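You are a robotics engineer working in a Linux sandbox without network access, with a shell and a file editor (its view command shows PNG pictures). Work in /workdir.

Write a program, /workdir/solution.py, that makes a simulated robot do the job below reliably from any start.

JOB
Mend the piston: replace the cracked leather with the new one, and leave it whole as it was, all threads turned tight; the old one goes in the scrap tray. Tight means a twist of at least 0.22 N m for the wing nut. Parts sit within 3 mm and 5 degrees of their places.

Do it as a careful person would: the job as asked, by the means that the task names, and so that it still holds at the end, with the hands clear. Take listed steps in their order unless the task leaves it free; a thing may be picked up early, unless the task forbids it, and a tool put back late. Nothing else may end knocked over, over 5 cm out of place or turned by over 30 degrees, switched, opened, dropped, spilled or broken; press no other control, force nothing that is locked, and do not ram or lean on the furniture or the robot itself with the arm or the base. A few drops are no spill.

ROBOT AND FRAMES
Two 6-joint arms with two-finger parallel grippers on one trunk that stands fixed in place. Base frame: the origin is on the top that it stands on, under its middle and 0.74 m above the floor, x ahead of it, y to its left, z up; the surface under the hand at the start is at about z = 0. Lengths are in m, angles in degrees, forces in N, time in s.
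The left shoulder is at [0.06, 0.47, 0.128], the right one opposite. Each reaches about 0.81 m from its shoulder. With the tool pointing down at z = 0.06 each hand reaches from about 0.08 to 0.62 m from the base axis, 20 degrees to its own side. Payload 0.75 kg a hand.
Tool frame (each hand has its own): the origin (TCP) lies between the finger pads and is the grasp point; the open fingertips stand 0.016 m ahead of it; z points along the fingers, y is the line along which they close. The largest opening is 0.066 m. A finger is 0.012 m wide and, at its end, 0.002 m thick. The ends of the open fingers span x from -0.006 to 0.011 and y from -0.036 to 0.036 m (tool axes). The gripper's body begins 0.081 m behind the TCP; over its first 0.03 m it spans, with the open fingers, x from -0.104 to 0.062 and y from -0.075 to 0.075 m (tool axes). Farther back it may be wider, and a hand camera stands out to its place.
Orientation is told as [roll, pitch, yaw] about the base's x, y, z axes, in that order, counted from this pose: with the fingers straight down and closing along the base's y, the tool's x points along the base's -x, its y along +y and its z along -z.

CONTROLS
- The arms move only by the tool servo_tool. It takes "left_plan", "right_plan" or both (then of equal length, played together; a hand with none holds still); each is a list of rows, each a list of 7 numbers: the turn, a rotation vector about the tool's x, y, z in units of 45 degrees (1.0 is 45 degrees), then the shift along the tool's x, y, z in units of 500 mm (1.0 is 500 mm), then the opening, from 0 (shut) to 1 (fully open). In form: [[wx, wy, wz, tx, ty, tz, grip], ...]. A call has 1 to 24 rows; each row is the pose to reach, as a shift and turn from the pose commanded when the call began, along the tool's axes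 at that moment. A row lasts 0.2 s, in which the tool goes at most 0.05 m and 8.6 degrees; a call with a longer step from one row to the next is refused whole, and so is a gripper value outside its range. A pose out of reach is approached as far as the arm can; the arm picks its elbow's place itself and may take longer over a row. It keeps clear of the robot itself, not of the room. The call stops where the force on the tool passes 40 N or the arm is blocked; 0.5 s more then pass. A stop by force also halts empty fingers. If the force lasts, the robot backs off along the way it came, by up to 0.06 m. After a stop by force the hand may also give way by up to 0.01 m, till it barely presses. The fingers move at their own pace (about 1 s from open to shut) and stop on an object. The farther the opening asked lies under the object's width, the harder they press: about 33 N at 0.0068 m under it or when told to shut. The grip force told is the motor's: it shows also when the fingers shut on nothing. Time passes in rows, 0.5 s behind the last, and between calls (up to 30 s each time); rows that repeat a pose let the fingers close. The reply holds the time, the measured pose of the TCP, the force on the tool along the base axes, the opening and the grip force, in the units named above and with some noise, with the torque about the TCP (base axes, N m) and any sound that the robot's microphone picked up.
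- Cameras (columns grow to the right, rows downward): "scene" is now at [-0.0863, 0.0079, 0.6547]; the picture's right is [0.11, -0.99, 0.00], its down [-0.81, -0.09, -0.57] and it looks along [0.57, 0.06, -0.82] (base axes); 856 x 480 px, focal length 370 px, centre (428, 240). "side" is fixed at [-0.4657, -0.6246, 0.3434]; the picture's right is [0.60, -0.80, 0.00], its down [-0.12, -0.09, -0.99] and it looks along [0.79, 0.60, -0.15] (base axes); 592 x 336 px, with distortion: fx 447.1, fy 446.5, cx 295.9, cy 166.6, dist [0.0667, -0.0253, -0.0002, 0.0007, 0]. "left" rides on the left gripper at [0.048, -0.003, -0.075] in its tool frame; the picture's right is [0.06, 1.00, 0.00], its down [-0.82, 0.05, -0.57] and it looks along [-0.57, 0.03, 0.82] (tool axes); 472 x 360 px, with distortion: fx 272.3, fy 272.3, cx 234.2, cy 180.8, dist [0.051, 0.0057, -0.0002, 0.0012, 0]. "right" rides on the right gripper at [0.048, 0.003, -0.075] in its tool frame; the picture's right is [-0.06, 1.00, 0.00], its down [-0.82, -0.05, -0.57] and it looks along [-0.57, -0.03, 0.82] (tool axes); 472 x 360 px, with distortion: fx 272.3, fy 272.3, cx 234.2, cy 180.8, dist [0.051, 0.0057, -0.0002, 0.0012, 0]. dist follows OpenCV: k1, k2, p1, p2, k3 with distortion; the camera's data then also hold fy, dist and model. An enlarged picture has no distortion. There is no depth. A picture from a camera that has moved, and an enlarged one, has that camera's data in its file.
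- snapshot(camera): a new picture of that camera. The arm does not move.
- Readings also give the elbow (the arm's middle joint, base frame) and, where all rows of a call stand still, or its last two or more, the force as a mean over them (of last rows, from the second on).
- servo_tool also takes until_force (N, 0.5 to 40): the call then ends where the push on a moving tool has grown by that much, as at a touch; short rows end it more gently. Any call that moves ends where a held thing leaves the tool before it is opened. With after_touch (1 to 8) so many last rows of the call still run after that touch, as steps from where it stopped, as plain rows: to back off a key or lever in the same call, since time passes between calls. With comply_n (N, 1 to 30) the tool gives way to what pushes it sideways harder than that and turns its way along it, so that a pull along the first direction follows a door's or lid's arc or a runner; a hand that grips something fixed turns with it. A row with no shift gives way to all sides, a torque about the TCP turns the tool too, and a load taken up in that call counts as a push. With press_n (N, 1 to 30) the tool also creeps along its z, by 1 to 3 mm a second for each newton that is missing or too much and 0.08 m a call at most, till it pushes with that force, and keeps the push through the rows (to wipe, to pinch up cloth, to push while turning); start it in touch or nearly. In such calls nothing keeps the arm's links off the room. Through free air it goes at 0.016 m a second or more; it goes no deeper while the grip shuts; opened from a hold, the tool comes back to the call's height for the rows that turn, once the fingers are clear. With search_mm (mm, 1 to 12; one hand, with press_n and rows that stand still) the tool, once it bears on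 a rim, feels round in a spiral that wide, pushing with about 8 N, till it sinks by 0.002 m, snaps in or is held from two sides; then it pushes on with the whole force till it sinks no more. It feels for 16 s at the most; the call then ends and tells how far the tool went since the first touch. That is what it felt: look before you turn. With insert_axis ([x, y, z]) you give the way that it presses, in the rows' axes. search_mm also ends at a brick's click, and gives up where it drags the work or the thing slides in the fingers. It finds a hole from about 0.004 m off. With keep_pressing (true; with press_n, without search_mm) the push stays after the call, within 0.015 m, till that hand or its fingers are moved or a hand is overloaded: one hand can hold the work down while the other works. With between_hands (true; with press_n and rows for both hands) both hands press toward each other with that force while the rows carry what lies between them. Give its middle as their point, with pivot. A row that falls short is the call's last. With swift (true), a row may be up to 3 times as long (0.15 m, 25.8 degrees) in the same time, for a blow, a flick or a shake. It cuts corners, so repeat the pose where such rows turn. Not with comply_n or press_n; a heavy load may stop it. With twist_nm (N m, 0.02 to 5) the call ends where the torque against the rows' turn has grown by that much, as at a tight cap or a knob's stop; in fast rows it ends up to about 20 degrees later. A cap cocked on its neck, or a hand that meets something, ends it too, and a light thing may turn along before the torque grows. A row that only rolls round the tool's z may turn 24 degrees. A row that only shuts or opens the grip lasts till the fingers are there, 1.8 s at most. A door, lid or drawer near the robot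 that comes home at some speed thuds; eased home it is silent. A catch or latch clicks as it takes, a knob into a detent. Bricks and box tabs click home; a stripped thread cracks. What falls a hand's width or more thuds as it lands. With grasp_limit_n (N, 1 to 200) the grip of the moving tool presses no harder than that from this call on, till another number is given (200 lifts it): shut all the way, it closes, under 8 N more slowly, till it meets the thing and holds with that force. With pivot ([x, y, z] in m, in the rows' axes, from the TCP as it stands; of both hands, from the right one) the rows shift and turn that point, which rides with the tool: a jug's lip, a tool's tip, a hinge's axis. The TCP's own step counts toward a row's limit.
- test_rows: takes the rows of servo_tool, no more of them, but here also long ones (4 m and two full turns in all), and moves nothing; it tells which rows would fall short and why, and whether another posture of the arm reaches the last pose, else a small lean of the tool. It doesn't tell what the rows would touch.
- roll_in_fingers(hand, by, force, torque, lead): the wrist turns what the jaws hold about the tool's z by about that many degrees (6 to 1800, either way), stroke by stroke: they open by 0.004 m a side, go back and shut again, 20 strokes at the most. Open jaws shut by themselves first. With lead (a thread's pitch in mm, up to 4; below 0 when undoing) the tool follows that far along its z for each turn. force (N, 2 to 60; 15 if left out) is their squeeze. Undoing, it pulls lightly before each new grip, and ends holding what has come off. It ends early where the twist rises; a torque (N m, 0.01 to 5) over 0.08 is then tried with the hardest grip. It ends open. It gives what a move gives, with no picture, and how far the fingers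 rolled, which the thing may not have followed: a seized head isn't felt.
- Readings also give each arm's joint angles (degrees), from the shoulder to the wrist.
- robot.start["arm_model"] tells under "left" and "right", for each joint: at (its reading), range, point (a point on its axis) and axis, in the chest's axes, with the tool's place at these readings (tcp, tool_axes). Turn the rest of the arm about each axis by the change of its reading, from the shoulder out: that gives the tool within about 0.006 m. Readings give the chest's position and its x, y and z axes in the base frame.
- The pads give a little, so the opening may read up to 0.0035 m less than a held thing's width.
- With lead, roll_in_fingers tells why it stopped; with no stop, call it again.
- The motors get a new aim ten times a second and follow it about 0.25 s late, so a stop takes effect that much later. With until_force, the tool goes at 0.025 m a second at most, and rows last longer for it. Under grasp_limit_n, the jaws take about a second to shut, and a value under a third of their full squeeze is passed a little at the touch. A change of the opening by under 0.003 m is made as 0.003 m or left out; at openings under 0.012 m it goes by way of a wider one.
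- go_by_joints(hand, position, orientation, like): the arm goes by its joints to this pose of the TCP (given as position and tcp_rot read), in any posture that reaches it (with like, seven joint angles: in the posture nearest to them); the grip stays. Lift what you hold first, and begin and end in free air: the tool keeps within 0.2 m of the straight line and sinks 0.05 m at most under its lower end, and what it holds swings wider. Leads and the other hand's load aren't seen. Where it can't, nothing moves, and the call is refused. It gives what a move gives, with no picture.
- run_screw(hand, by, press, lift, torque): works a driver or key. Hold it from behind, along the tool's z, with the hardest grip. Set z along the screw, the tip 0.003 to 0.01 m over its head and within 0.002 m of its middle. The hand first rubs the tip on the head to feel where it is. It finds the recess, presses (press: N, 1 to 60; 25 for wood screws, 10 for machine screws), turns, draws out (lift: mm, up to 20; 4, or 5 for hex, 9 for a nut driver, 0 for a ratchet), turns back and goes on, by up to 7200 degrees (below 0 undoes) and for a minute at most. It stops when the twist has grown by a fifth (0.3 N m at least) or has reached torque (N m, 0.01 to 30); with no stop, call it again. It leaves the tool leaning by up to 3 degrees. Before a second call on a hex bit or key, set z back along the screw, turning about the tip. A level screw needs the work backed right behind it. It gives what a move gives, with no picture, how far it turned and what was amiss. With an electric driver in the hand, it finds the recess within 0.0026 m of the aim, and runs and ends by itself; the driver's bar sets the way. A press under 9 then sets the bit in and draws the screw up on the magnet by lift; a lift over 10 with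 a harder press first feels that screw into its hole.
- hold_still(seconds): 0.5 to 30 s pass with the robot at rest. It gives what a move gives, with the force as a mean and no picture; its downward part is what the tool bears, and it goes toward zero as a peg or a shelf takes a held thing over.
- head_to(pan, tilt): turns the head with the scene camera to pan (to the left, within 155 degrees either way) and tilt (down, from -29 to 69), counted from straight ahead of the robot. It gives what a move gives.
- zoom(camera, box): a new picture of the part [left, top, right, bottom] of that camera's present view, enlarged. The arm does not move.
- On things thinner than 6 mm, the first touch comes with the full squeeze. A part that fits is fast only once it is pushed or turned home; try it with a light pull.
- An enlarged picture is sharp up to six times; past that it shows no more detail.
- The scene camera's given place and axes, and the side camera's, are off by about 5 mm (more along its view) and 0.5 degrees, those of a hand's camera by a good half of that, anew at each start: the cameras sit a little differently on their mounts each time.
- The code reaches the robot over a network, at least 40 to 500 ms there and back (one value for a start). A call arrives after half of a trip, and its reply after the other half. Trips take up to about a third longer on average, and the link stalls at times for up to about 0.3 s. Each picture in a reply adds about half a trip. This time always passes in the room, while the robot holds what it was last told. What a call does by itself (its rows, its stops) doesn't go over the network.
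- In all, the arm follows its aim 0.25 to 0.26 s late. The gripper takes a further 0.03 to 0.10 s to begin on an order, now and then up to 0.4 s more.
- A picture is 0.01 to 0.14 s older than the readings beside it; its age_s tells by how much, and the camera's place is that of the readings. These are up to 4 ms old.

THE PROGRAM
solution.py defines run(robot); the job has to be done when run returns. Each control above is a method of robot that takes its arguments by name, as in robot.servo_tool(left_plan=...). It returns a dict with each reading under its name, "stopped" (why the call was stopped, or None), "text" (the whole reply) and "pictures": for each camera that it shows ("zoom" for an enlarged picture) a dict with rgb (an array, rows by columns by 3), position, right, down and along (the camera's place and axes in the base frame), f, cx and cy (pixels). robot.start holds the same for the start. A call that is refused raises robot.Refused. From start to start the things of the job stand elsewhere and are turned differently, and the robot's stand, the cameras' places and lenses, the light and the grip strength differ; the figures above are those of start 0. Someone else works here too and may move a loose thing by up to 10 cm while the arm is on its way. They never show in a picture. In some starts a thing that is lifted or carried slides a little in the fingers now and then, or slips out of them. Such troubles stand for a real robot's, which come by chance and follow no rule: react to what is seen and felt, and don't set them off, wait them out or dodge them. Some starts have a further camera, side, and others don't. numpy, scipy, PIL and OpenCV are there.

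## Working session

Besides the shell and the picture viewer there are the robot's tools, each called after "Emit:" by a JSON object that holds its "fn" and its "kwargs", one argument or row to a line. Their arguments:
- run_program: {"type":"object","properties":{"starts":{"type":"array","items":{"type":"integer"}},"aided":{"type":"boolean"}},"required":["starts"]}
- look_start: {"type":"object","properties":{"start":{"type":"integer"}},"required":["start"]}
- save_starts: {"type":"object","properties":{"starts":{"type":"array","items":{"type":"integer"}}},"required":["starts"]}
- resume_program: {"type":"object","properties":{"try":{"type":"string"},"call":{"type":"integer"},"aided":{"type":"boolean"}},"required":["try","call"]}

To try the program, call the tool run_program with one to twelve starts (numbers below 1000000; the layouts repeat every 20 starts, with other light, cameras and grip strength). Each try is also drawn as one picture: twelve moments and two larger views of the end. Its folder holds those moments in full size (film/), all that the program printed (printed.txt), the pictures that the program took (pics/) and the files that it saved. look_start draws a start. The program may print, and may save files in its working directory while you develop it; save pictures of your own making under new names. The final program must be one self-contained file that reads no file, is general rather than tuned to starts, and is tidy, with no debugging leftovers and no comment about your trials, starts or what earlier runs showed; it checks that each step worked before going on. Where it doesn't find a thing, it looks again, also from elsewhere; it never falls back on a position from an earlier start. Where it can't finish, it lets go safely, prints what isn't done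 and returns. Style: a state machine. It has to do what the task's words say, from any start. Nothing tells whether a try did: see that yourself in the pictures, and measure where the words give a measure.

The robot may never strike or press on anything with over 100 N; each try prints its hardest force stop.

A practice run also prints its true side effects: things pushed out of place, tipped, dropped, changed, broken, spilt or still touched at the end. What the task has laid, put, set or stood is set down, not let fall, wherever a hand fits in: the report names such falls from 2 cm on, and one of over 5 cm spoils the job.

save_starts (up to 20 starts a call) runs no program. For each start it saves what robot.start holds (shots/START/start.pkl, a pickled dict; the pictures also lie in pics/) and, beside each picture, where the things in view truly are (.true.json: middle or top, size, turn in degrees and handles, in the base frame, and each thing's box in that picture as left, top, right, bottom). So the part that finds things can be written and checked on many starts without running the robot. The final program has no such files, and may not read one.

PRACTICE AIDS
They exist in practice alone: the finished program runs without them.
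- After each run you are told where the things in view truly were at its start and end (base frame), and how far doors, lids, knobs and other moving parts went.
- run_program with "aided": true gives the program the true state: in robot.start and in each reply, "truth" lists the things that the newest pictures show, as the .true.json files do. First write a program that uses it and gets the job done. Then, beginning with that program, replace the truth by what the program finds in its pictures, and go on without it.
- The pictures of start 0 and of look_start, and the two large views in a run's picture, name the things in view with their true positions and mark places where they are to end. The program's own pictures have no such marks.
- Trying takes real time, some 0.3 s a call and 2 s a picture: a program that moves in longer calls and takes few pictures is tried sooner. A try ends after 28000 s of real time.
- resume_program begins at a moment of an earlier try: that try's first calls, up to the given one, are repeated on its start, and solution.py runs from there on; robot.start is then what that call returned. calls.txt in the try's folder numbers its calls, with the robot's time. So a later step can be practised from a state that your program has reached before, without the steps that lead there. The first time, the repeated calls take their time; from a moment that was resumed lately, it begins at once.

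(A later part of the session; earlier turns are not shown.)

View /workdir/pics/sheet0.png

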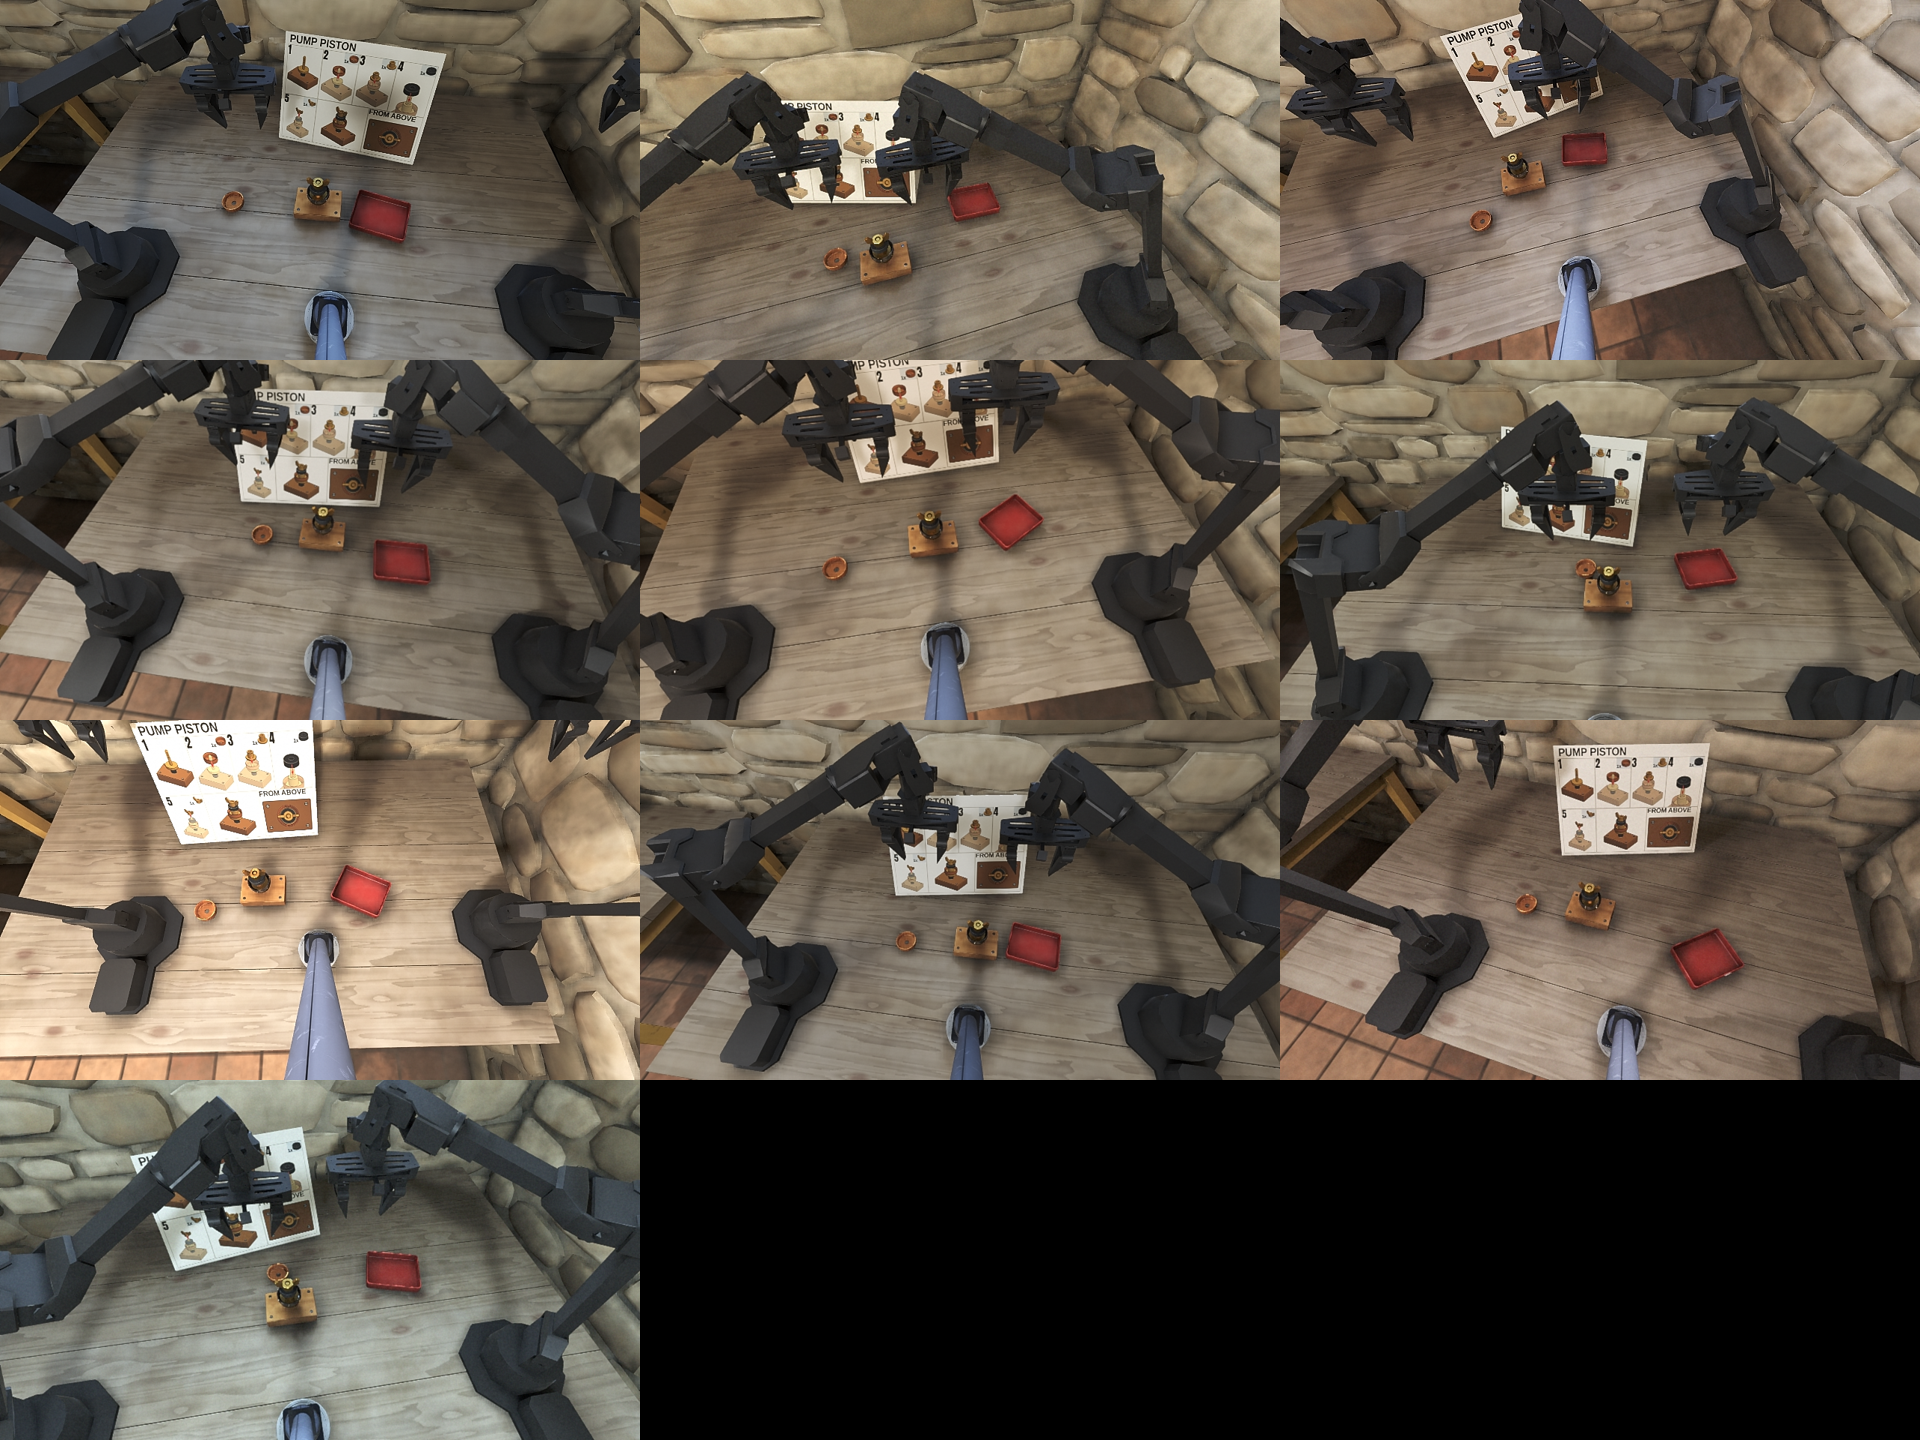

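View /workdir/pics/sheet1.png

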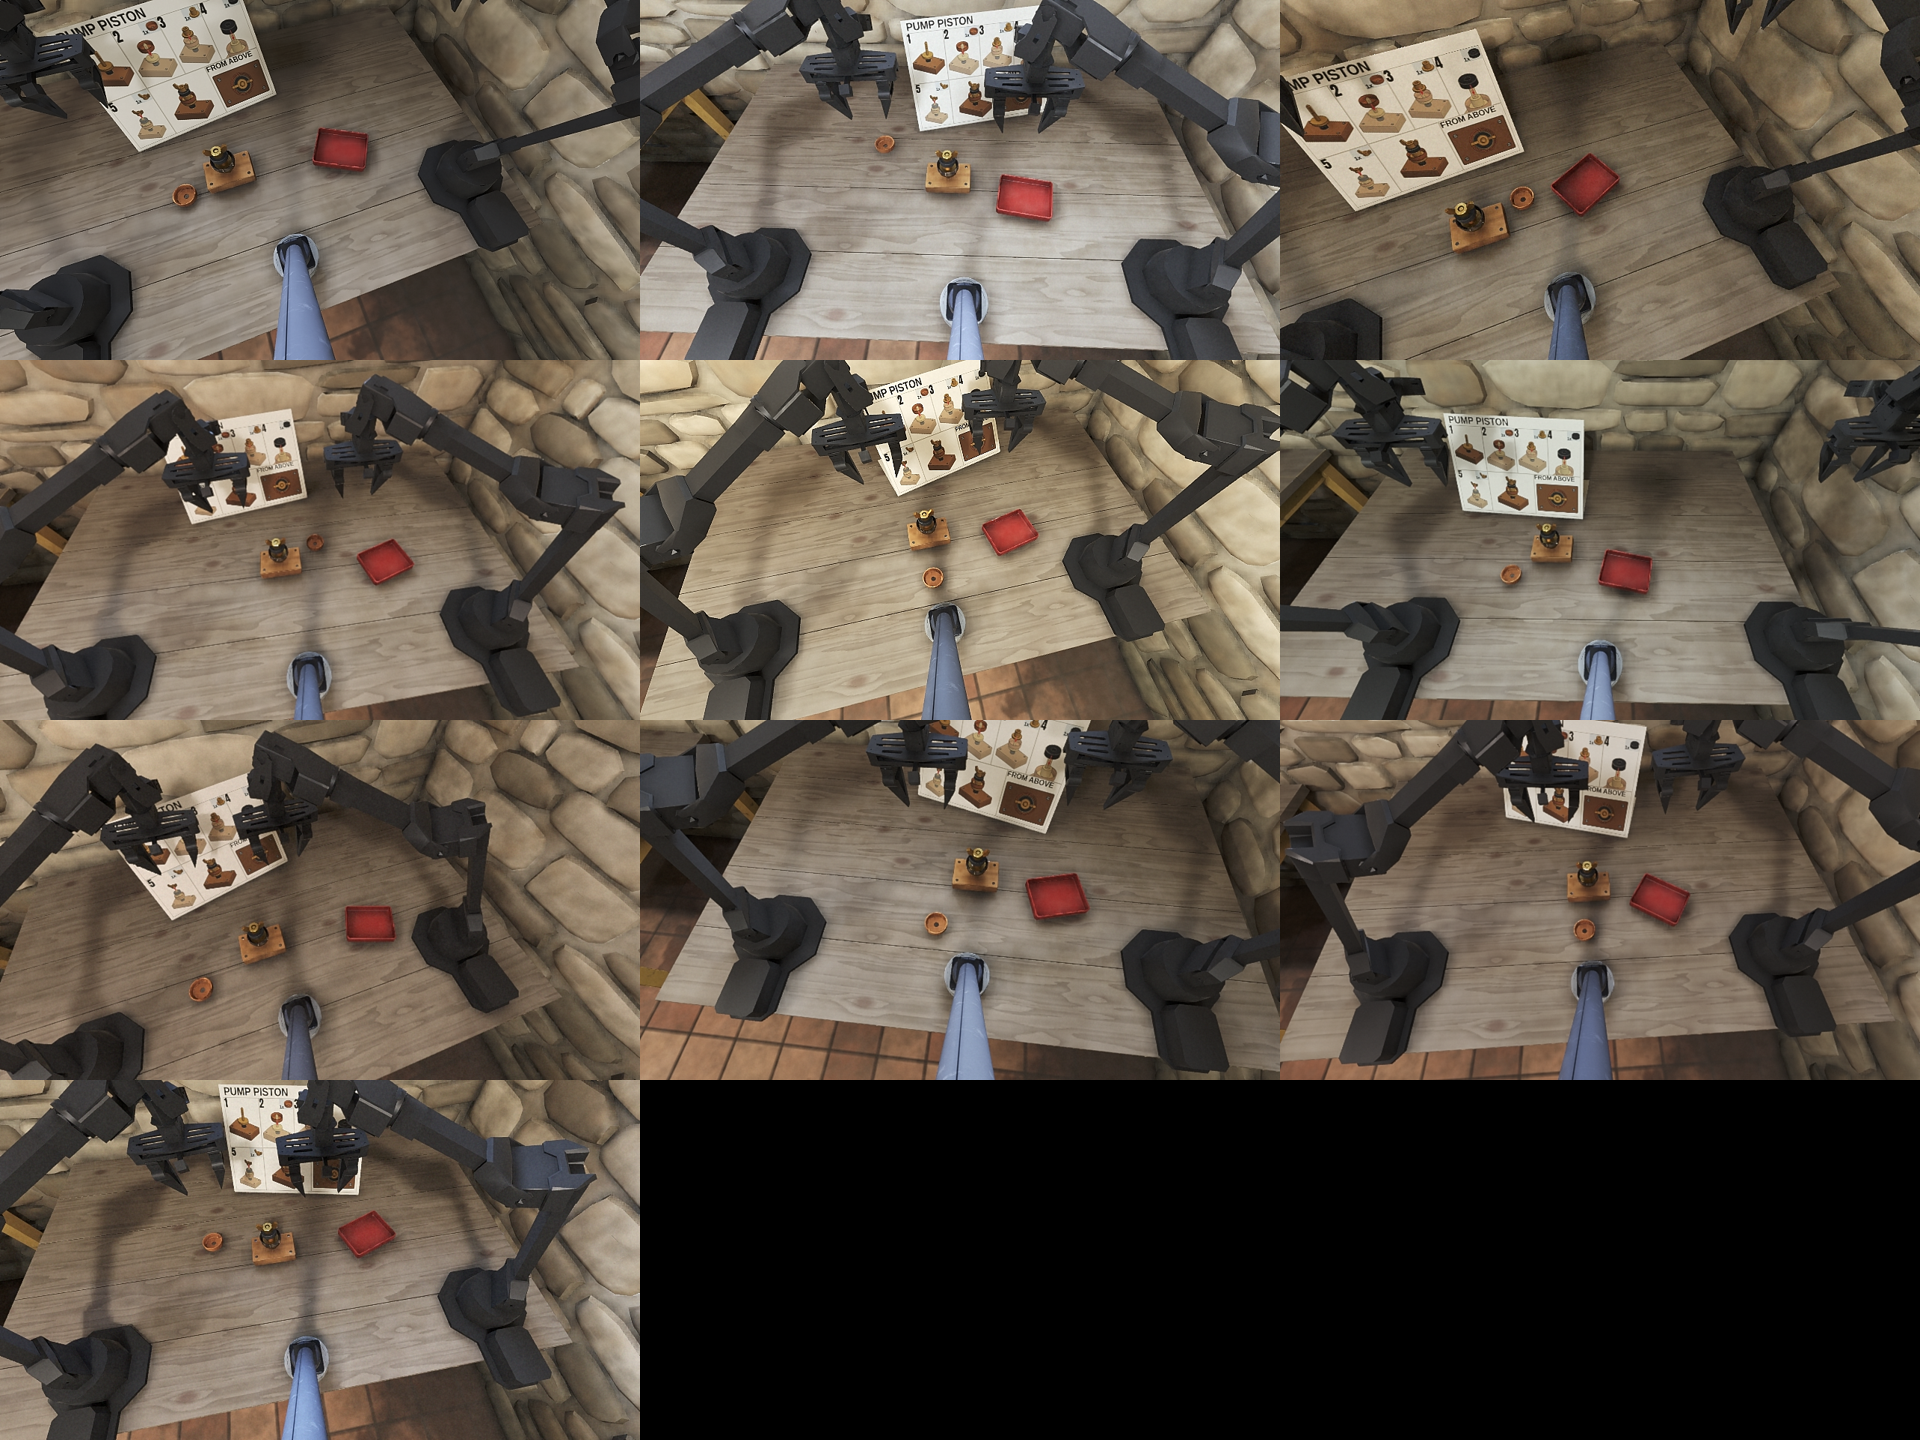

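```bash
cd /workdir; cat > solution.py <<'EOF'
import numpy as np
def run(robot):
    r=robot.zoom(camera="scene", box=[365,30,605,230]); print(r['text']); p=r['pictures']['zoom']; print({k:(v.shape if hasattr(v,'shape') and v.ndim>1 else v) for k,v in p.items()})
    r=robot.zoom(camera="scene", box=[375,55,495,130])
    r=robot.zoom(camera="scene", box=[475,65,595,160])
    r=robot.zoom(camera="scene", box=[375,125,495,200])
    r=robot.zoom(camera="scene", box=[380,225,470,305])
    r=robot.zoom(camera="side", box=[215,180,295,265])
    r=robot.zoom(camera="side", box=[160,210,215,250])
    r=robot.zoom(camera="scene", box=[280,240,345,295])
    print(robot.start.keys())
    print(r.keys())
EOF
```

```text
(no output)
```

Emit:
{"fn": "run_program", "kwargs": {
  "starts": [0],
  "aided": true
}}

```text
start 0: the program ran to its end; ended at 2 s after 8 calls; force stops 0; side effects: none; picture: runs/002_start0/film.png
truly, at the start (base frame, m): new leather middle [0.258, 0.278, 0.009], turned 70.0 degrees; brass spreader middle [0.27, 0.05, 0.079], turned -90.0 degrees; iron valve weight middle [0.27, 0.05, 0.099], turned -90.0 degrees; wing nut middle [0.27, 0.05, 0.12], turned -90.0 degrees; cracked leather middle [0.27, 0.05, 0.071], turned -90.0 degrees; scrap tray top [0.255, -0.112, 0.004], turned -103.0 degrees; piston leaflet middle [0.566, -0.022, 0.133], turned -99.0 degrees; scrap tray middle [0.255, -0.112, 0.013], turned -103.0 degrees
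truly, at the end (base frame, m): new leather middle [0.258, 0.278, 0.009], turned 70.0 degrees; brass spreader middle [0.27, 0.05, 0.079], turned -90.0 degrees; iron valve weight middle [0.27, 0.05, 0.099], turned -90.0 degrees; wing nut middle [0.27, 0.05, 0.12], turned -90.0 degrees; cracked leather middle [0.27, 0.05, 0.071], turned -90.0 degrees; scrap tray top [0.255, -0.112, 0.004], turned -103.0 degrees; piston leaflet middle [0.566, -0.022, 0.133], turned -99.0 degrees; scrap tray middle [0.255, -0.112, 0.013], turned -103.0 degrees
2.40 times; it has an f, cx and cy of its own
{'position': array([-0.0863,  0.0079,  0.6547]), 'right': array([ 0.1061, -0.9944,  0.    ]), 'down': array([-0.815 , -0.0869, -0.573 ]), 'along': array([ 0.5697,  0.0608, -0.8196]), 'f': 887.2, 'cx': 291.2, 'cy': 504.0, 'age_s': 0.089, 'rgb': (480, 856, 3)}
dict_keys(['stopped', 'text', 'time_s', 'left_position', 'left_tcp_rot', 'left_wrist_force', 'left_ft_torque', 'left_finger_gap', 'left_finger_force', 'left_joint angles', 'left_elbow', 'right_position', 'right_tcp_rot', 'right_wrist_force', 'right_ft_torque', 'right_finger_gap', 'right_finger_force', 'right_joint angles', 'right_elbow', 'chest position', 'chest axes', 'head pan, tilt', 'truth', 'pictures', 'arm_model'])
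dict_keys(['stopped', 'text', '8.73 times; it has an f, cx and cy of its own', 'truth', 'pictures'])
```

```bash
cd /workdir; ls runs/002_start0 runs/002_start0/*; cat runs/002_start0/calls.txt; python3 -c "
from PIL import Image
import glob
fs=sorted(glob.glob('runs/002_start0/pics/*zoom*.png'))
print([(f,Image.open(f).size) for f in fs])
W=Image.new('RGB',(856*2,480*2))
for j,f in enumerate(fs[:4]): W.paste(Image.open(f),((j%2)*856,(j//2)*480))
W.save('pics/a.png')
W=Image.new('RGB',(856*2,480*2))
for j,f in enumerate(fs[4:]): W.paste(Image.open(f),((j%2)*856,(j//2)*480))
W.save('pics/b.png')
"
```

```text
runs/002_start0/calls.txt
runs/002_start0/film.png
runs/002_start0/printed.txt
runs/002_start0/solution.py

runs/002_start0:
calls.txt
film
film.png
pics
printed.txt
solution.py

runs/002_start0/film:
00_0s.png
01_0s.png
02_0s.png
03_0s.png
04_0s.png
05_0s.png
06_2s.png
07_2s.png
08_2s.png
09_2s.png
10_2s.png
11_2s.png

runs/002_start0/pics:
000_left.json
000_left.png
000_right.json
000_right.png
000_scene.json
000_scene.png
000_side.json
000_side.png
001_zoom.json
001_zoom.png
002_zoom.json
002_zoom.png
003_zoom.json
003_zoom.png
004_zoom.json
004_zoom.png
005_zoom.json
005_zoom.png
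006_zoom.json
006_zoom.png
007_zoom.json
007_zoom.png
008_zoom.json
008_zoom.png
1 0.1 s zoom
2 0.3 s zoom
3 0.5 s zoom
4 0.7 s zoom
5 0.9 s zoom
6 1.1 s zoom
7 1.3 s zoom
8 1.5 s zoom
[('runs/002_start0/pics/001_zoom.png', (856, 480)), ('runs/002_start0/pics/002_zoom.png', (856, 480)), ('runs/002_start0/pics/003_zoom.png', (856, 480)), ('runs/002_start0/pics/004_zoom.png', (856, 480)), ('runs/002_start0/pics/005_zoom.png', (856, 480)), ('runs/002_start0/pics/006_zoom.png', (592, 335)), ('runs/002_start0/pics/007_zoom.png', (592, 335)), ('runs/002_start0/pics/008_zoom.png', (856, 480))]
```

View /workdir/pics/a.png

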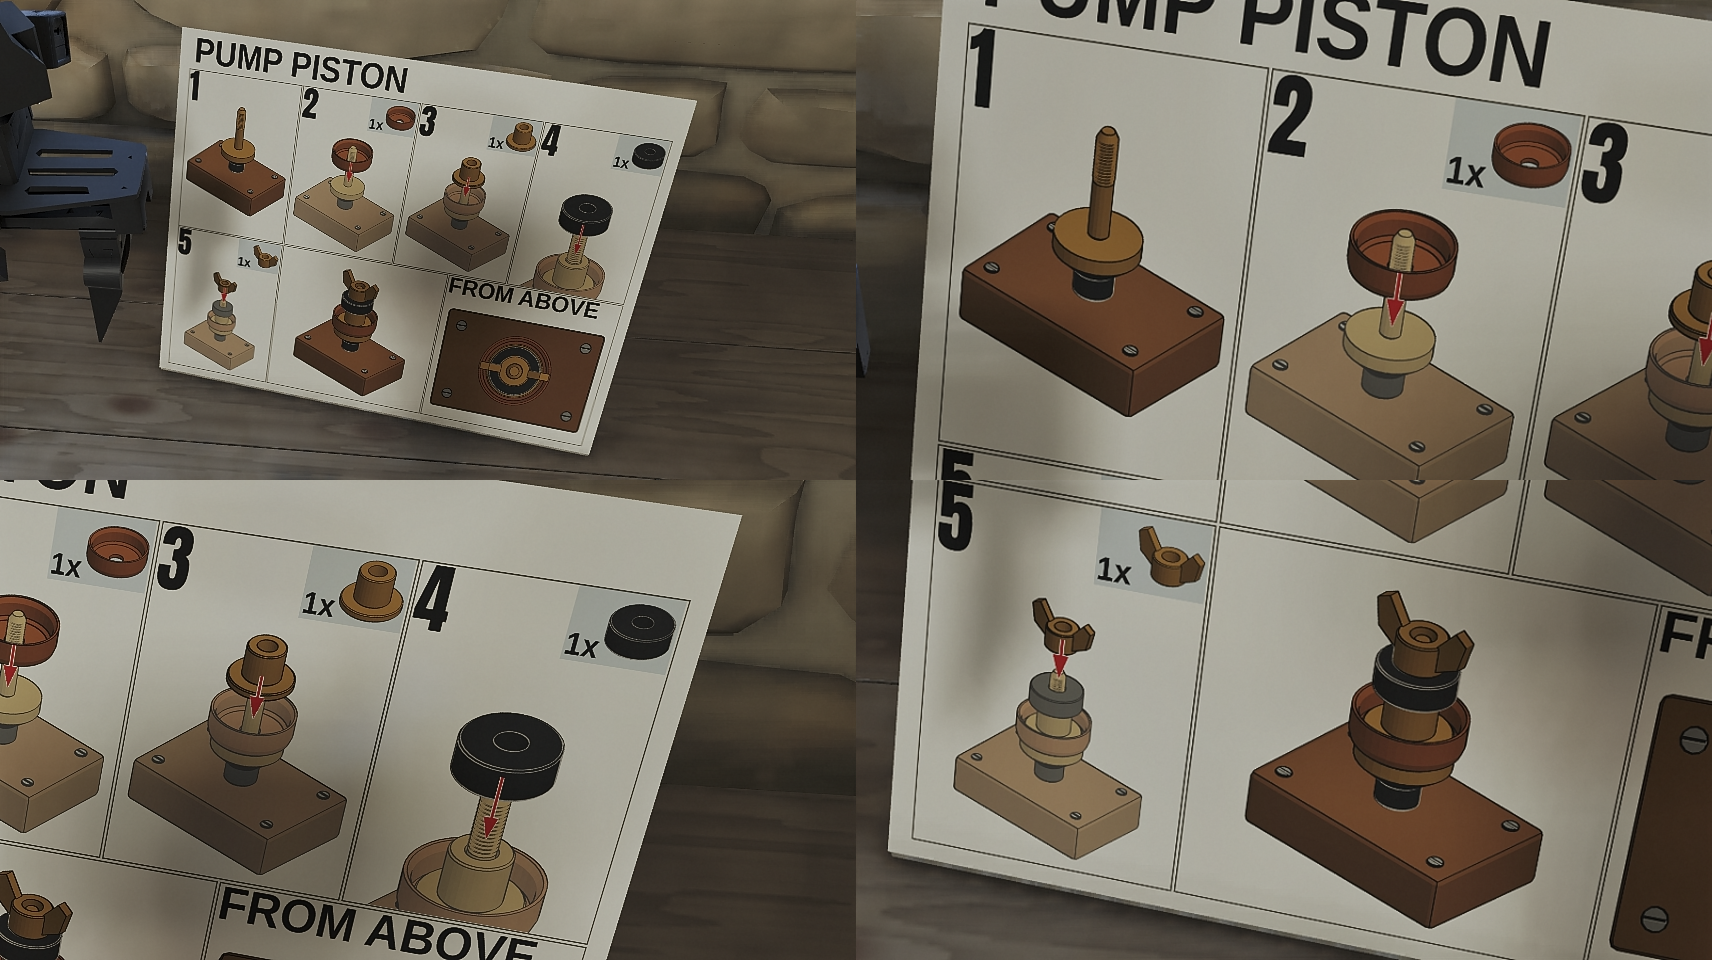

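View /workdir/pics/b.png

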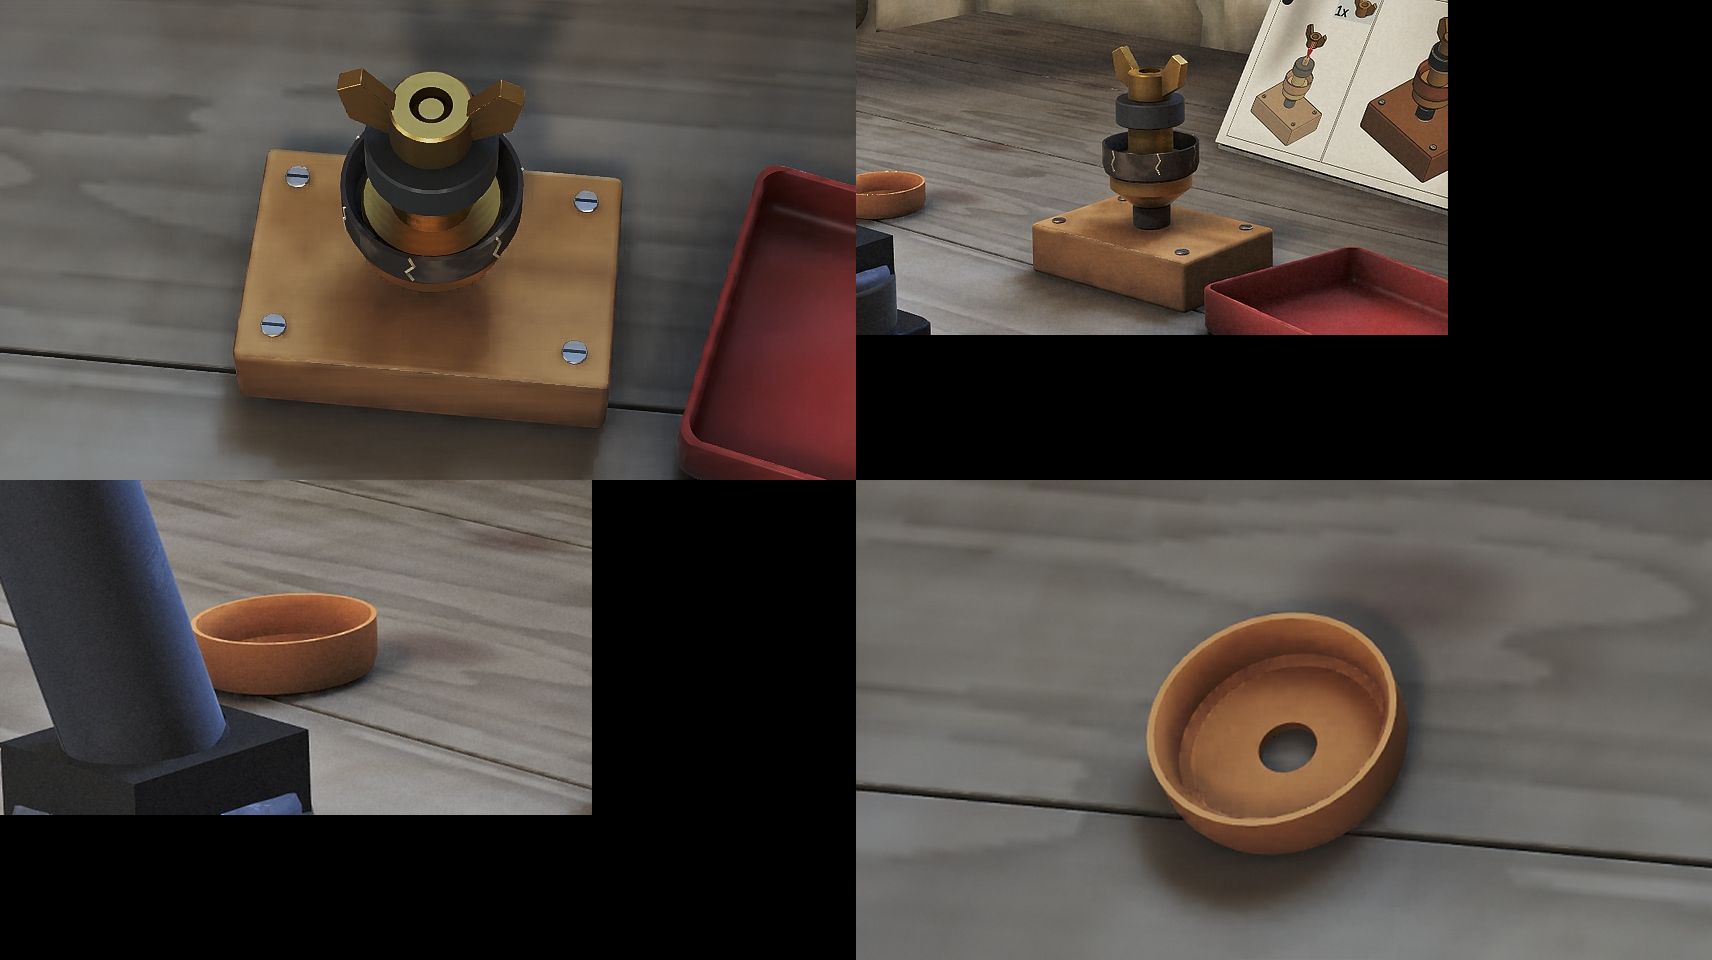

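```bash
mkdir -p /workdir/dev; cd /workdir; cat > dev/base.py <<'EOF'
import numpy as np, pickle
from scipy.spatial.transform import Rotation as Rot
R0=np.diag([-1.,1,-1])
def rpy2R(rpy): return Rot.from_euler('xyz',rpy,degrees=True).as_matrix()@R0
def R2rpy(R): return Rot.from_matrix(R@R0).as_euler('xyz',degrees=True)
class Arm:
    def __init__(s,robot,side,log):
        s.robot=robot; s.side=side; s.grip=1.0; s.r=robot.start; s.log=log
    @property
    def p(s): return np.array(s.r[s.side+'_position'])
    @property
    def R(s): return rpy2R(s.r[s.side+'_tcp_rot'])
    def show(s,tag=''):
        r=s.r;h=s.side
        print(tag,'t',r['time_s'],r[h+'_position'],r[h+'_tcp_rot'],'F',r[h+'_wrist_force'],'T',r[h+'_ft_torque'],'gap',r[h+'_finger_gap'],r[h+'_finger_force'],'q',r[h+'_joint angles'],r['stopped'] or '')
    def rows(s,rows,**kw):
        s.r=s.robot.servo_tool(**{s.side+'_plan':[[float(x) for x in r] for r in rows]},**kw)
        s.log.append(('servo',s.side,rows,kw,{k:v for k,v in s.r.items() if k!='pictures'}))
        return s.r
    def rel(s,dp=(0,0,0),dw=(0,0,0),step=0.03,astep=8,hold=0,grip=None,**kw):
        """dp (m), dw (deg) in base axes"""
        if grip is not None: s.grip=grip
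        t=s.R.T@np.array(dp,float); w=s.R.T@np.array(dw,float)
        n=int(max(1,np.ceil(np.linalg.norm(t)/step),np.ceil(np.linalg.norm(w)/astep)))
        assert n+hold<=24
        rows=[list(w*min(1,(i+1)/n)/45)+list(t*min(1,(i+1)/n)/0.5)+[s.grip] for i in range(n+hold)]
        return s.rows(rows,**kw)
    def goto(s,p,R,it=1,**kw):
        for i in range(it):
            dw=Rot.from_matrix(R@s.R.T).as_rotvec(degrees=True)
            s.rel(np.array(p)-s.p,dw,**kw)
EOF
cat > solution.py <<'EOF'
import sys; sys.path.insert(0,'/workdir/dev')
from base import *
def run(robot):
    log=[]
    L=Arm(robot,'left',log)
    L.show()
    P=np.array([0.27,0.05,0])
    L.goto(P+[0,0,0.20],rpy2R([0,0,0])); L.show(); print(L.r['text']); print(list(L.r['pictures']))
    for i in range(3):
        L.goto(P+[0,0,0.20],rpy2R([0,0,0])); L.show()
    r=robot.hold_still(seconds=1); L.r=r; L.show('hold')
    for ax in range(3):
        for sg in [1,1,1,1,-1,-1,-1,-1,-1,-1,1,1]:
            d=np.zeros(3); d[ax]=sg*0.001
            L.rel(d,hold=2); L.show(f'{ax} {sg}')
    pickle.dump(log,open('log.pkl','wb'))
    robot.snapshot(camera='left')
    robot.snapshot(camera='scene')
EOF
```

```text
(no output)
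```

Emit:
{"fn": "run_program", "kwargs": {
  "starts": [0]
}}

```text
start 0: the program ran to its end; ended at 51 s after 43 calls; force stops 0; side effects: none; picture: runs/003_start0/film.png
truly, at the start (base frame, m): new leather middle [0.258, 0.278, 0.009], turned 70.0 degrees; brass spreader middle [0.27, 0.05, 0.079], turned -90.0 degrees; iron valve weight middle [0.27, 0.05, 0.099], turned -90.0 degrees; wing nut middle [0.27, 0.05, 0.12], turned -90.0 degrees; cracked leather middle [0.27, 0.05, 0.071], turned -90.0 degrees; scrap tray top [0.255, -0.112, 0.004], turned -103.0 degrees; piston leaflet middle [0.566, -0.022, 0.133], turned -99.0 degrees; scrap tray middle [0.255, -0.112, 0.013], turned -103.0 degrees
truly, at the end (base frame, m): new leather middle [0.258, 0.278, 0.009], turned 70.0 degrees; brass spreader middle [0.27, 0.05, 0.079], turned -90.0 degrees; iron valve weight middle [0.27, 0.05, 0.099], turned -90.0 degrees; wing nut middle [0.27, 0.05, 0.12], turned -90.0 degrees; cracked leather middle [0.27, 0.05, 0.071], turned -90.0 degrees; scrap tray top [0.255, -0.112, 0.004], turned -103.0 degrees; scrap tray middle [0.255, -0.112, 0.013], turned -103.0 degrees; piston leaflet middle [0.566, -0.022, 0.133], turned -99.0 degrees
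 0.1 q [63.5, 22.8, 0.0, 64.8, 0.3, 93.2, 63.5] 
1 -1 t 32.2 [0.2684, 0.0499, 0.1948] [0.5, 0.5, 0.0] F [-4.9, 10.1, -6.2] T [-0.16, -0.13, 0.0] gap 0.0659 0.1 q [63.5, 22.8, 0.0, 64.6, 0.3, 93.2, 63.5] 
1 -1 t 33.5 [0.2688, 0.0491, 0.1973] [0.2, 0.4, 0.0] F [-5.4, 12.0, -6.6] T [-0.17, -0.13, -0.04] gap 0.0659 0.0 q [63.5, 22.9, 0.0, 64.2, 0.3, 93.3, 63.5] 
1 1 t 34.7 [0.2688, 0.049, 0.1974] [0.2, 0.3, 0.0] F [-0.9, 3.7, -1.6] T [-0.05, -0.05, 0.03] gap 0.0659 0.1 q [63.5, 22.9, 0.0, 64.1, 0.3, 93.3, 63.5] 
1 1 t 35.9 [0.2687, 0.049, 0.1974] [0.2, 0.3, 0.0] F [1.6, -1.8, 1.8] T [0.01, -0.02, 0.01] gap 0.0659 0.0 q [63.5, 22.9, 0.0, 64.1, 0.3, 93.3, 63.5] 
2 1 t 37.2 [0.2687, 0.049, 0.1974] [0.2, 0.4, 0.0] F [-0.9, 1.1, -1.0] T [-0.14, -0.07, 0.03] gap 0.0659 0.2 q [63.5, 22.9, 0.0, 64.1, 0.3, 93.4, 63.5] 
2 1 t 38.4 [0.2684, 0.0495, 0.1975] [0.3, 0.4, 0.0] F [-3.5, 6.2, -4.5] T [-0.16, -0.12, 0.0] gap 0.0659 0.1 q [63.5, 22.9, 0.0, 64.1, 0.3, 93.5, 63.5] 
2 1 t 39.6 [0.2684, 0.0502, 0.1985] [0.4, 0.5, 0.0] F [-3.1, 5.7, -4.1] T [-0.06, -0.09, 0.0] gap 0.0659 0.0 q [63.5, 22.9, 0.0, 63.9, 0.3, 93.8, 63.5] 
2 1 t 40.9 [0.2683, 0.0504, 0.1989] [0.5, 0.5, 0.0] F [-4.6, 8.8, -5.4] T [-0.18, -0.11, 0.04] gap 0.0659 0.0 q [63.5, 22.9, 0.0, 63.8, 0.3, 94.0, 63.5] 
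2 -1 t 42.1 [0.2682, 0.0499, 0.1989] [0.5, 0.5, 0.0] F [-2.3, 3.6, -3.4] T [0.02, -0.02, 0.02] gap 0.0659 0.1 q [63.5, 22.9, 0.0, 63.8, 0.3, 94.0, 63.5] 
2 -1 t 43.4 [0.2682, 0.0498, 0.199] [0.4, 0.5, 0.0] F [-0.7, 1.2, -1.2] T [0.12, 0.0, -0.03] gap 0.0659 0.0 q [63.5, 22.9, 0.0, 63.8, 0.3, 94.0, 63.5] 
2 -1 t 44.6 [0.2686, 0.0489, 0.1989] [0.2, 0.4, 0.0] F [1.2, -3.8, 2.5] T [0.23, 0.04, 0.01] gap 0.0659 0.1 q [63.5, 22.9, 0.0, 63.8, 0.3, 93.7, 63.5] 
2 -1 t 45.9 [0.2686, 0.0489, 0.1987] [0.2, 0.4, 0.0] F [2.0, -3.1, 3.8] T [0.2, 0.05, -0.01] gap 0.0659 0.0 q [63.5, 22.9, 0.0, 63.8, 0.3, 93.6, 63.5] 
2 -1 t 47.1 [0.2688, 0.0484, 0.1984] [0.0, 0.3, 0.0] F [3.1, -6.5, 5.6] T [0.17, 0.06, 0.04] gap 0.0659 0.1 q [63.5, 22.9, 0.0, 63.9, 0.3, 93.4, 63.5] 
2 -1 t 48.3 [0.2687, 0.0486, 0.1962] [0.1, 0.3, 0.0] F [3.0, -6.7, 5.2] T [0.22, 0.05, 0.01] gap 0.0659 0.2 q [63.5, 22.9, 0.0, 64.3, 0.3, 93.1, 63.5] 
2 1 t 49.6 [0.2687, 0.0487, 0.1961] [0.2, 0.3, 0.0] F [-0.3, 1.3, 0.3] T [-0.08, -0.07, -0.01] gap 0.0659 0.1 q [63.5, 22.9, 0.0, 64.3, 0.3, 93.1, 63.5] 
2 1 t 50.8 [0.2686, 0.0489, 0.1962] [0.2, 0.4, 0.0] F [-2.8, 3.3, -2.3] T [-0.16, -0.1, -0.01] gap 0.0659 0.0 q [63.5, 22.9, 0.0, 64.3, 0.3, 93.2, 63.5]
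```

```bash
cd /workdir; head -62 runs/003_start0/printed.txt | cut -c1-200; ls runs/003_start0 runs/003_start0/pics
```

```text
 t 0.0 [0.2907, 0.2033, 0.2846] [0.5, 0.4, 0.0] F [-0.2, -0.5, -0.6] T [-0.03, -0.05, -0.02] gap 0.0659 0.2 q [49.1, 0.2, 0.0, 79.0, 0.0, 101.6, 49.1] 
 t 1.8 [0.2695, 0.0543, 0.2005] [0.4, 0.1, 0.2] F [-5.7, 12.5, -4.9] T [0.22, 0.17, -0.05] gap 0.0659 0.0 q [63.3, 21.9, 0.0, 65.0, -0.1, 93.5, 63.4] 
time_s: 1.8
left_position: [0.2695, 0.0543, 0.2005]
left_tcp_rot: [0.4, 0.1, 0.2]
left_wrist_force: [-5.7, 12.5, -4.9]
left_ft_torque: [0.22, 0.17, -0.05]
left_finger_gap: 0.0659
left_finger_force: 0.0
left_joint angles: [63.3, 21.9, 0.0, 65.0, -0.1, 93.5, 63.4]
left_elbow: [0.135, 0.3209, 0.384]
right_position: [0.3009, -0.47, 0.3261]
right_tcp_rot: [0.0, 0.4, 0.2]
right_wrist_force: [-0.2, 0.4, -1.0]
right_ft_torque: [0.0, -0.14, -0.01]
right_finger_gap: 0.0659
right_finger_force: 0.1
right_joint angles: [0.0, -19.2, 0.0, 90.7, 0.0, 108.9, -0.2]
right_elbow: [0.0178, -0.4699, 0.4311]
left joints allow a turn about the tool's z of: [230.0, -110.0]
chest position: [0.0, 0.0001, 0.1281]
chest axes: [[1.0, 0.0, 0.0], [0.0, 1.0, 0.0], [0.0, 0.0, 1.0]]
head pan, tilt: [6.1, 55.0]
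[]
 t 2.6 [0.2711, 0.0483, 0.2003] [-0.1, -0.2, 0.0] F [-5.9, 14.5, -7.2] T [-0.06, -0.07, 0.04] gap 0.0659 0.0 q [63.4, 22.9, 0.0, 63.5, -0.1, 93.4, 63.4] 
 t 3.5 [0.2713, 0.0479, 0.2003] [-0.2, -0.2, 0.0] F [0.9, -1.2, 3.4] T [0.2, 0.06, 0.03] gap 0.0659 0.1 q [63.4, 22.9, 0.0, 63.5, -0.1, 93.3, 63.4] 
 t 4.5 [0.2698, 0.0484, 0.1967] [0.1, 0.0, -0.1] F [3.6, -6.8, 3.8] T [0.11, -0.04, 0.0] gap 0.0659 0.0 q [63.5, 22.9, 0.0, 64.2, 0.0, 93.0, 63.4] 
hold t 6.2 [0.2693, 0.0484, 0.1965] [0.1, 0.2, -0.1] F [0.8, -3.5, 1.7] T [-0.12, -0.15, 0.0] gap 0.0659 0.1 q [63.5, 22.9, 0.0, 64.2, 0.2, 93.1, 63.4] 
0 1 t 7.4 [0.2689, 0.0491, 0.1964] [0.3, 0.3, -0.1] F [-2.8, 4.9, -3.2] T [-0.14, -0.12, 0.04] gap 0.0659 0.0 q [63.5, 22.9, 0.0, 64.2, 0.2, 93.3, 63.4] 
0 1 t 8.6 [0.2691, 0.0491, 0.1966] [0.3, 0.3, -0.1] F [-2.2, 4.0, -1.5] T [-0.14, -0.13, 0.0] gap 0.0659 0.0 q [63.5, 22.9, 0.0, 64.2, 0.2, 93.3, 63.4] 
0 1 t 9.9 [0.2698, 0.0494, 0.1969] [0.3, 0.3, 0.0] F [-3.2, 6.0, -4.0] T [-0.17, -0.11, 0.0] gap 0.0659 0.1 q [63.4, 22.9, 0.0, 64.1, 0.2, 93.4, 63.4] 
0 1 t 11.1 [0.2707, 0.05, 0.1974] [0.3, 0.3, 0.0] F [-5.1, 8.2, -4.8] T [-0.02, -0.09, 0.04] gap 0.0659 0.0 q [63.3, 22.9, 0.0, 64.0, 0.2, 93.5, 63.2] 
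0 -1 t 12.4 [0.2708, 0.0499, 0.1976] [0.2, 0.3, 0.0] F [-2.9, 6.9, -2.9] T [-0.01, -0.11, 0.07] gap 0.0659 0.1 q [63.3, 23.0, 0.0, 63.9, 0.2, 93.5, 63.2] 
0 -1 t 13.6 [0.2709, 0.0498, 0.1977] [0.2, 0.3, 0.0] F [-2.6, 4.8, -3.2] T [-0.03, -0.09, -0.02] gap 0.0659 0.0 q [63.3, 23.0, 0.0, 63.9, 0.2, 93.5, 63.2] 
0 -1 t 14.8 [0.2709, 0.0499, 0.1977] [0.2, 0.3, 0.0] F [1.0, -2.9, 1.8] T [0.07, 0.01, 0.01] gap 0.0659 0.0 q [63.3, 23.0, 0.0, 63.9, 0.2, 93.5, 63.2] 
0 -1 t 16.1 [0.2708, 0.0499, 0.1975] [0.2, 0.3, 0.0] F [4.1, -4.4, 3.9] T [0.14, 0.06, -0.02] gap 0.0659 0.1 q [63.3, 23.0, 0.0, 63.9, 0.2, 93.5, 63.2] 
0 -1 t 17.3 [0.2697, 0.0496, 0.1974] [0.3, 0.3, -0.1] F [5.5, -7.3, 5.4] T [0.22, 0.07, -0.03] gap 0.0659 0.0 q [63.4, 22.9, 0.0, 64.0, 0.2, 93.5, 63.3] 
0 -1 t 18.6 [0.2685, 0.0493, 0.1968] [0.3, 0.4, 0.0] F [4.0, -8.1, 4.1] T [0.22, 0.06, -0.03] gap 0.0659 0.1 q [63.5, 22.9, 0.0, 64.1, 0.2, 93.4, 63.5] 
0 1 t 19.8 [0.2683, 0.0493, 0.1967] [0.3, 0.4, 0.0] F [2.1, -2.6, 1.6] T [0.02, -0.01, 0.03] gap 0.0659 0.1 q [63.6, 22.9, 0.0, 64.2, 0.2, 93.4, 63.5] 
0 1 t 21.0 [0.2683, 0.0493, 0.1967] [0.3, 0.4, 0.0] F [-0.4, 0.6, 1.2] T [0.01, -0.06, -0.02] gap 0.0659 0.1 q [63.6, 22.9, 0.0, 64.2, 0.2, 93.4, 63.5] 
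1 1 t 22.3 [0.2683, 0.0493, 0.1966] [0.3, 0.4, 0.0] F [1.6, -7.0, 4.0] T [0.12, 0.0, -0.02] gap 0.0659 0.2 q [63.6, 22.9, 0.0, 64.2, 0.2, 93.4, 63.5] 
1 1 t 23.5 [0.2682, 0.0497, 0.1949] [0.5, 0.5, 0.0] F [4.0, -9.2, 4.3] T [0.2, 0.05, 0.01] gap 0.0659 0.0 q [63.5, 22.9, 0.0, 64.5, 0.2, 93.3, 63.5] 
1 1 t 24.8 [0.2686, 0.05, 0.1947] [0.5, 0.5, 0.0] F [4.2, -9.8, 4.5] T [0.13, 0.03, -0.01] gap 0.0659 0.0 q [63.5, 22.9, 0.0, 64.5, 0.2, 93.3, 63.5] 
1 1 t 26.0 [0.2681, 0.0515, 0.1923] [0.9, 0.7, 0.0] F [5.4, -11.8, 4.1] T [0.21, 0.06, 0.01] gap 0.0659 0.0 q [63.5, 22.9, 0.0, 65.1, 0.3, 93.1, 63.5] 
1 -1 t 27.2 [0.2681, 0.0516, 0.1922] [0.9, 0.7, 0.0] F [4.3, -9.9, 3.9] T [0.16, 0.1, 0.02] gap 0.0659 0.0 q [63.5, 22.9, 0.0, 65.1, 0.3, 93.1, 63.5] 
1 -1 t 28.5 [0.2681, 0.0516, 0.1924] [0.8, 0.7, 0.0] F [-1.5, 1.8, -2.6] T [-0.03, -0.02, -0.03] gap 0.0659 0.1 q [63.5, 22.8, 0.0, 65.1, 0.3, 93.1, 63.5] 
1 -1 t 29.7 [0.2682, 0.0509, 0.1932] [0.7, 0.6, 0.0] F [-5.0, 8.1, -6.8] T [-0.16, -0.1, -0.01] gap 0.0659 0.0 q [63.5, 22.8, 0.0, 65.0, 0.3, 93.1, 63.5] 
1 -1 t 31.0 [0.2684, 0.0505, 0.1942] [0.6, 0.5, 0.0] F [-4.5, 9.3, -5.8] T [-0.18, -0.1, -0.02] gap 0.0659 0.1 q [63.5, 22.8, 0.0, 64.8, 0.3, 93.2, 63.5] 
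1 -1 t 32.2 [0.2684, 0.0499, 0.1948] [0.5, 0.5, 0.0] F [-4.9, 10.1, -6.2] T [-0.16, -0.13, 0.0] gap 0.0659 0.1 q [63.5, 22.8, 0.0, 64.6, 0.3, 93.2, 63.5] 
1 -1 t 33.5 [0.2688, 0.0491, 0.1973] [0.2, 0.4, 0.0] F [-5.4, 12.0, -6.6] T [-0.17, -0.13, -0.04] gap 0.0659 0.0 q [63.5, 22.9, 0.0, 64.2, 0.3, 93.3, 63.5] 
1 1 t 34.7 [0.2688, 0.049, 0.1974] [0.2, 0.3, 0.0] F [-0.9, 3.7, -1.6] T [-0.05, -0.05, 0.03] gap 0.0659 0.1 q [63.5, 22.9, 0.0, 64.1, 0.3, 93.3, 63.5] 
1 1 t 35.9 [0.2687, 0.049, 0.1974] [0.2, 0.3, 0.0] F [1.6, -1.8, 1.8] T [0.01, -0.02, 0.01] gap 0.0659 0.0 q [63.5, 22.9, 0.0, 64.1, 0.3, 93.3, 63.5] 
2 1 t 37.2 [0.2687, 0.049, 0.1974] [0.2, 0.4, 0.0] F [-0.9, 1.1, -1.0] T [-0.14, -0.07, 0.03] gap 0.0659 0.2 q [63.5, 22.9, 0.0, 64.1, 0.3, 93.4, 63.5] 
2 1 t 38.4 [0.2684, 0.0495, 0.1975] [0.3, 0.4, 0.0] F [-3.5, 6.2, -4.5] T [-0.16, -0.12, 0.0] gap 0.0659 0.1 q [63.5, 22.9, 0.0, 64.1, 0.3, 93.5, 63.5] 
2 1 t 39.6 [0.2684, 0.0502, 0.1985] [0.4, 0.5, 0.0] F [-3.1, 5.7, -4.1] T [-0.06, -0.09, 0.0] gap 0.0659 0.0 q [63.5, 22.9, 0.0, 63.9, 0.3, 93.8, 63.5] 
2 1 t 40.9 [0.2683, 0.0504, 0.1989] [0.5, 0.5, 0.0] F [-4.6, 8.8, -5.4] T [-0.18, -0.11, 0.04] gap 0.0659 0.0 q [63.5, 22.9, 0.0, 63.8, 0.3, 94.0, 63.5] 
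2 -1 t 42.1 [0.2682, 0.0499, 0.1989] [0.5, 0.5, 0.0] F [-2.3, 3.6, -3.4] T [0.02, -0.02, 0.02] gap 0.0659 0.1 q [63.5, 22.9, 0.0, 63.8, 0.3, 94.0, 63.5] 
2 -1 t 43.4 [0.2682, 0.0498, 0.199] [0.4, 0.5, 0.0] F [-0.7, 1.2, -1.2] T [0.12, 0.0, -0.03] gap 0.0659 0.0 q [63.5, 22.9, 0.0, 63.8, 0.3, 94.0, 63.5] 
2 -1 t 44.6 [0.2686, 0.0489, 0.1989] [0.2, 0.4, 0.0] F [1.2, -3.8, 2.5] T [0.23, 0.04, 0.01] gap 0.0659 0.1 q [63.5, 22.9, 0.0, 63.8, 0.3, 93.7, 63.5] 
2 -1 t 45.9 [0.2686, 0.0489, 0.1987] [0.2, 0.4, 0.0] F [2.0, -3.1, 3.8] T [0.2, 0.05, -0.01] gap 0.0659 0.0 q [63.5, 22.9, 0.0, 63.8, 0.3, 93.6, 63.5] 
2 -1 t 47.1 [0.2688, 0.0484, 0.1984] [0.0, 0.3, 0.0] F [3.1, -6.5, 5.6] T [0.17, 0.06, 0.04] gap 0.0659 0.1 q [63.5, 22.9, 0.0, 63.9, 0.3, 93.4, 63.5] 
2 -1 t 48.3 [0.2687, 0.0486, 0.1962] [0.1, 0.3, 0.0] F [3.0, -6.7, 5.2] T [0.22, 0.05, 0.01] gap 0.0659 0.2 q [63.5, 22.9, 0.0, 64.3, 0.3, 93.1, 63.5] 
runs/003_start0:
calls.txt
film
film.png
log.pkl
pics
printed.txt
solution.py

runs/003_start0/pics:
000_left.json
000_left.png
000_right.json
000_right.png
000_scene.json
000_scene.png
000_side.json
000_side.png
050_left.json
050_left.png
051_scene.json
051_scene.png
```

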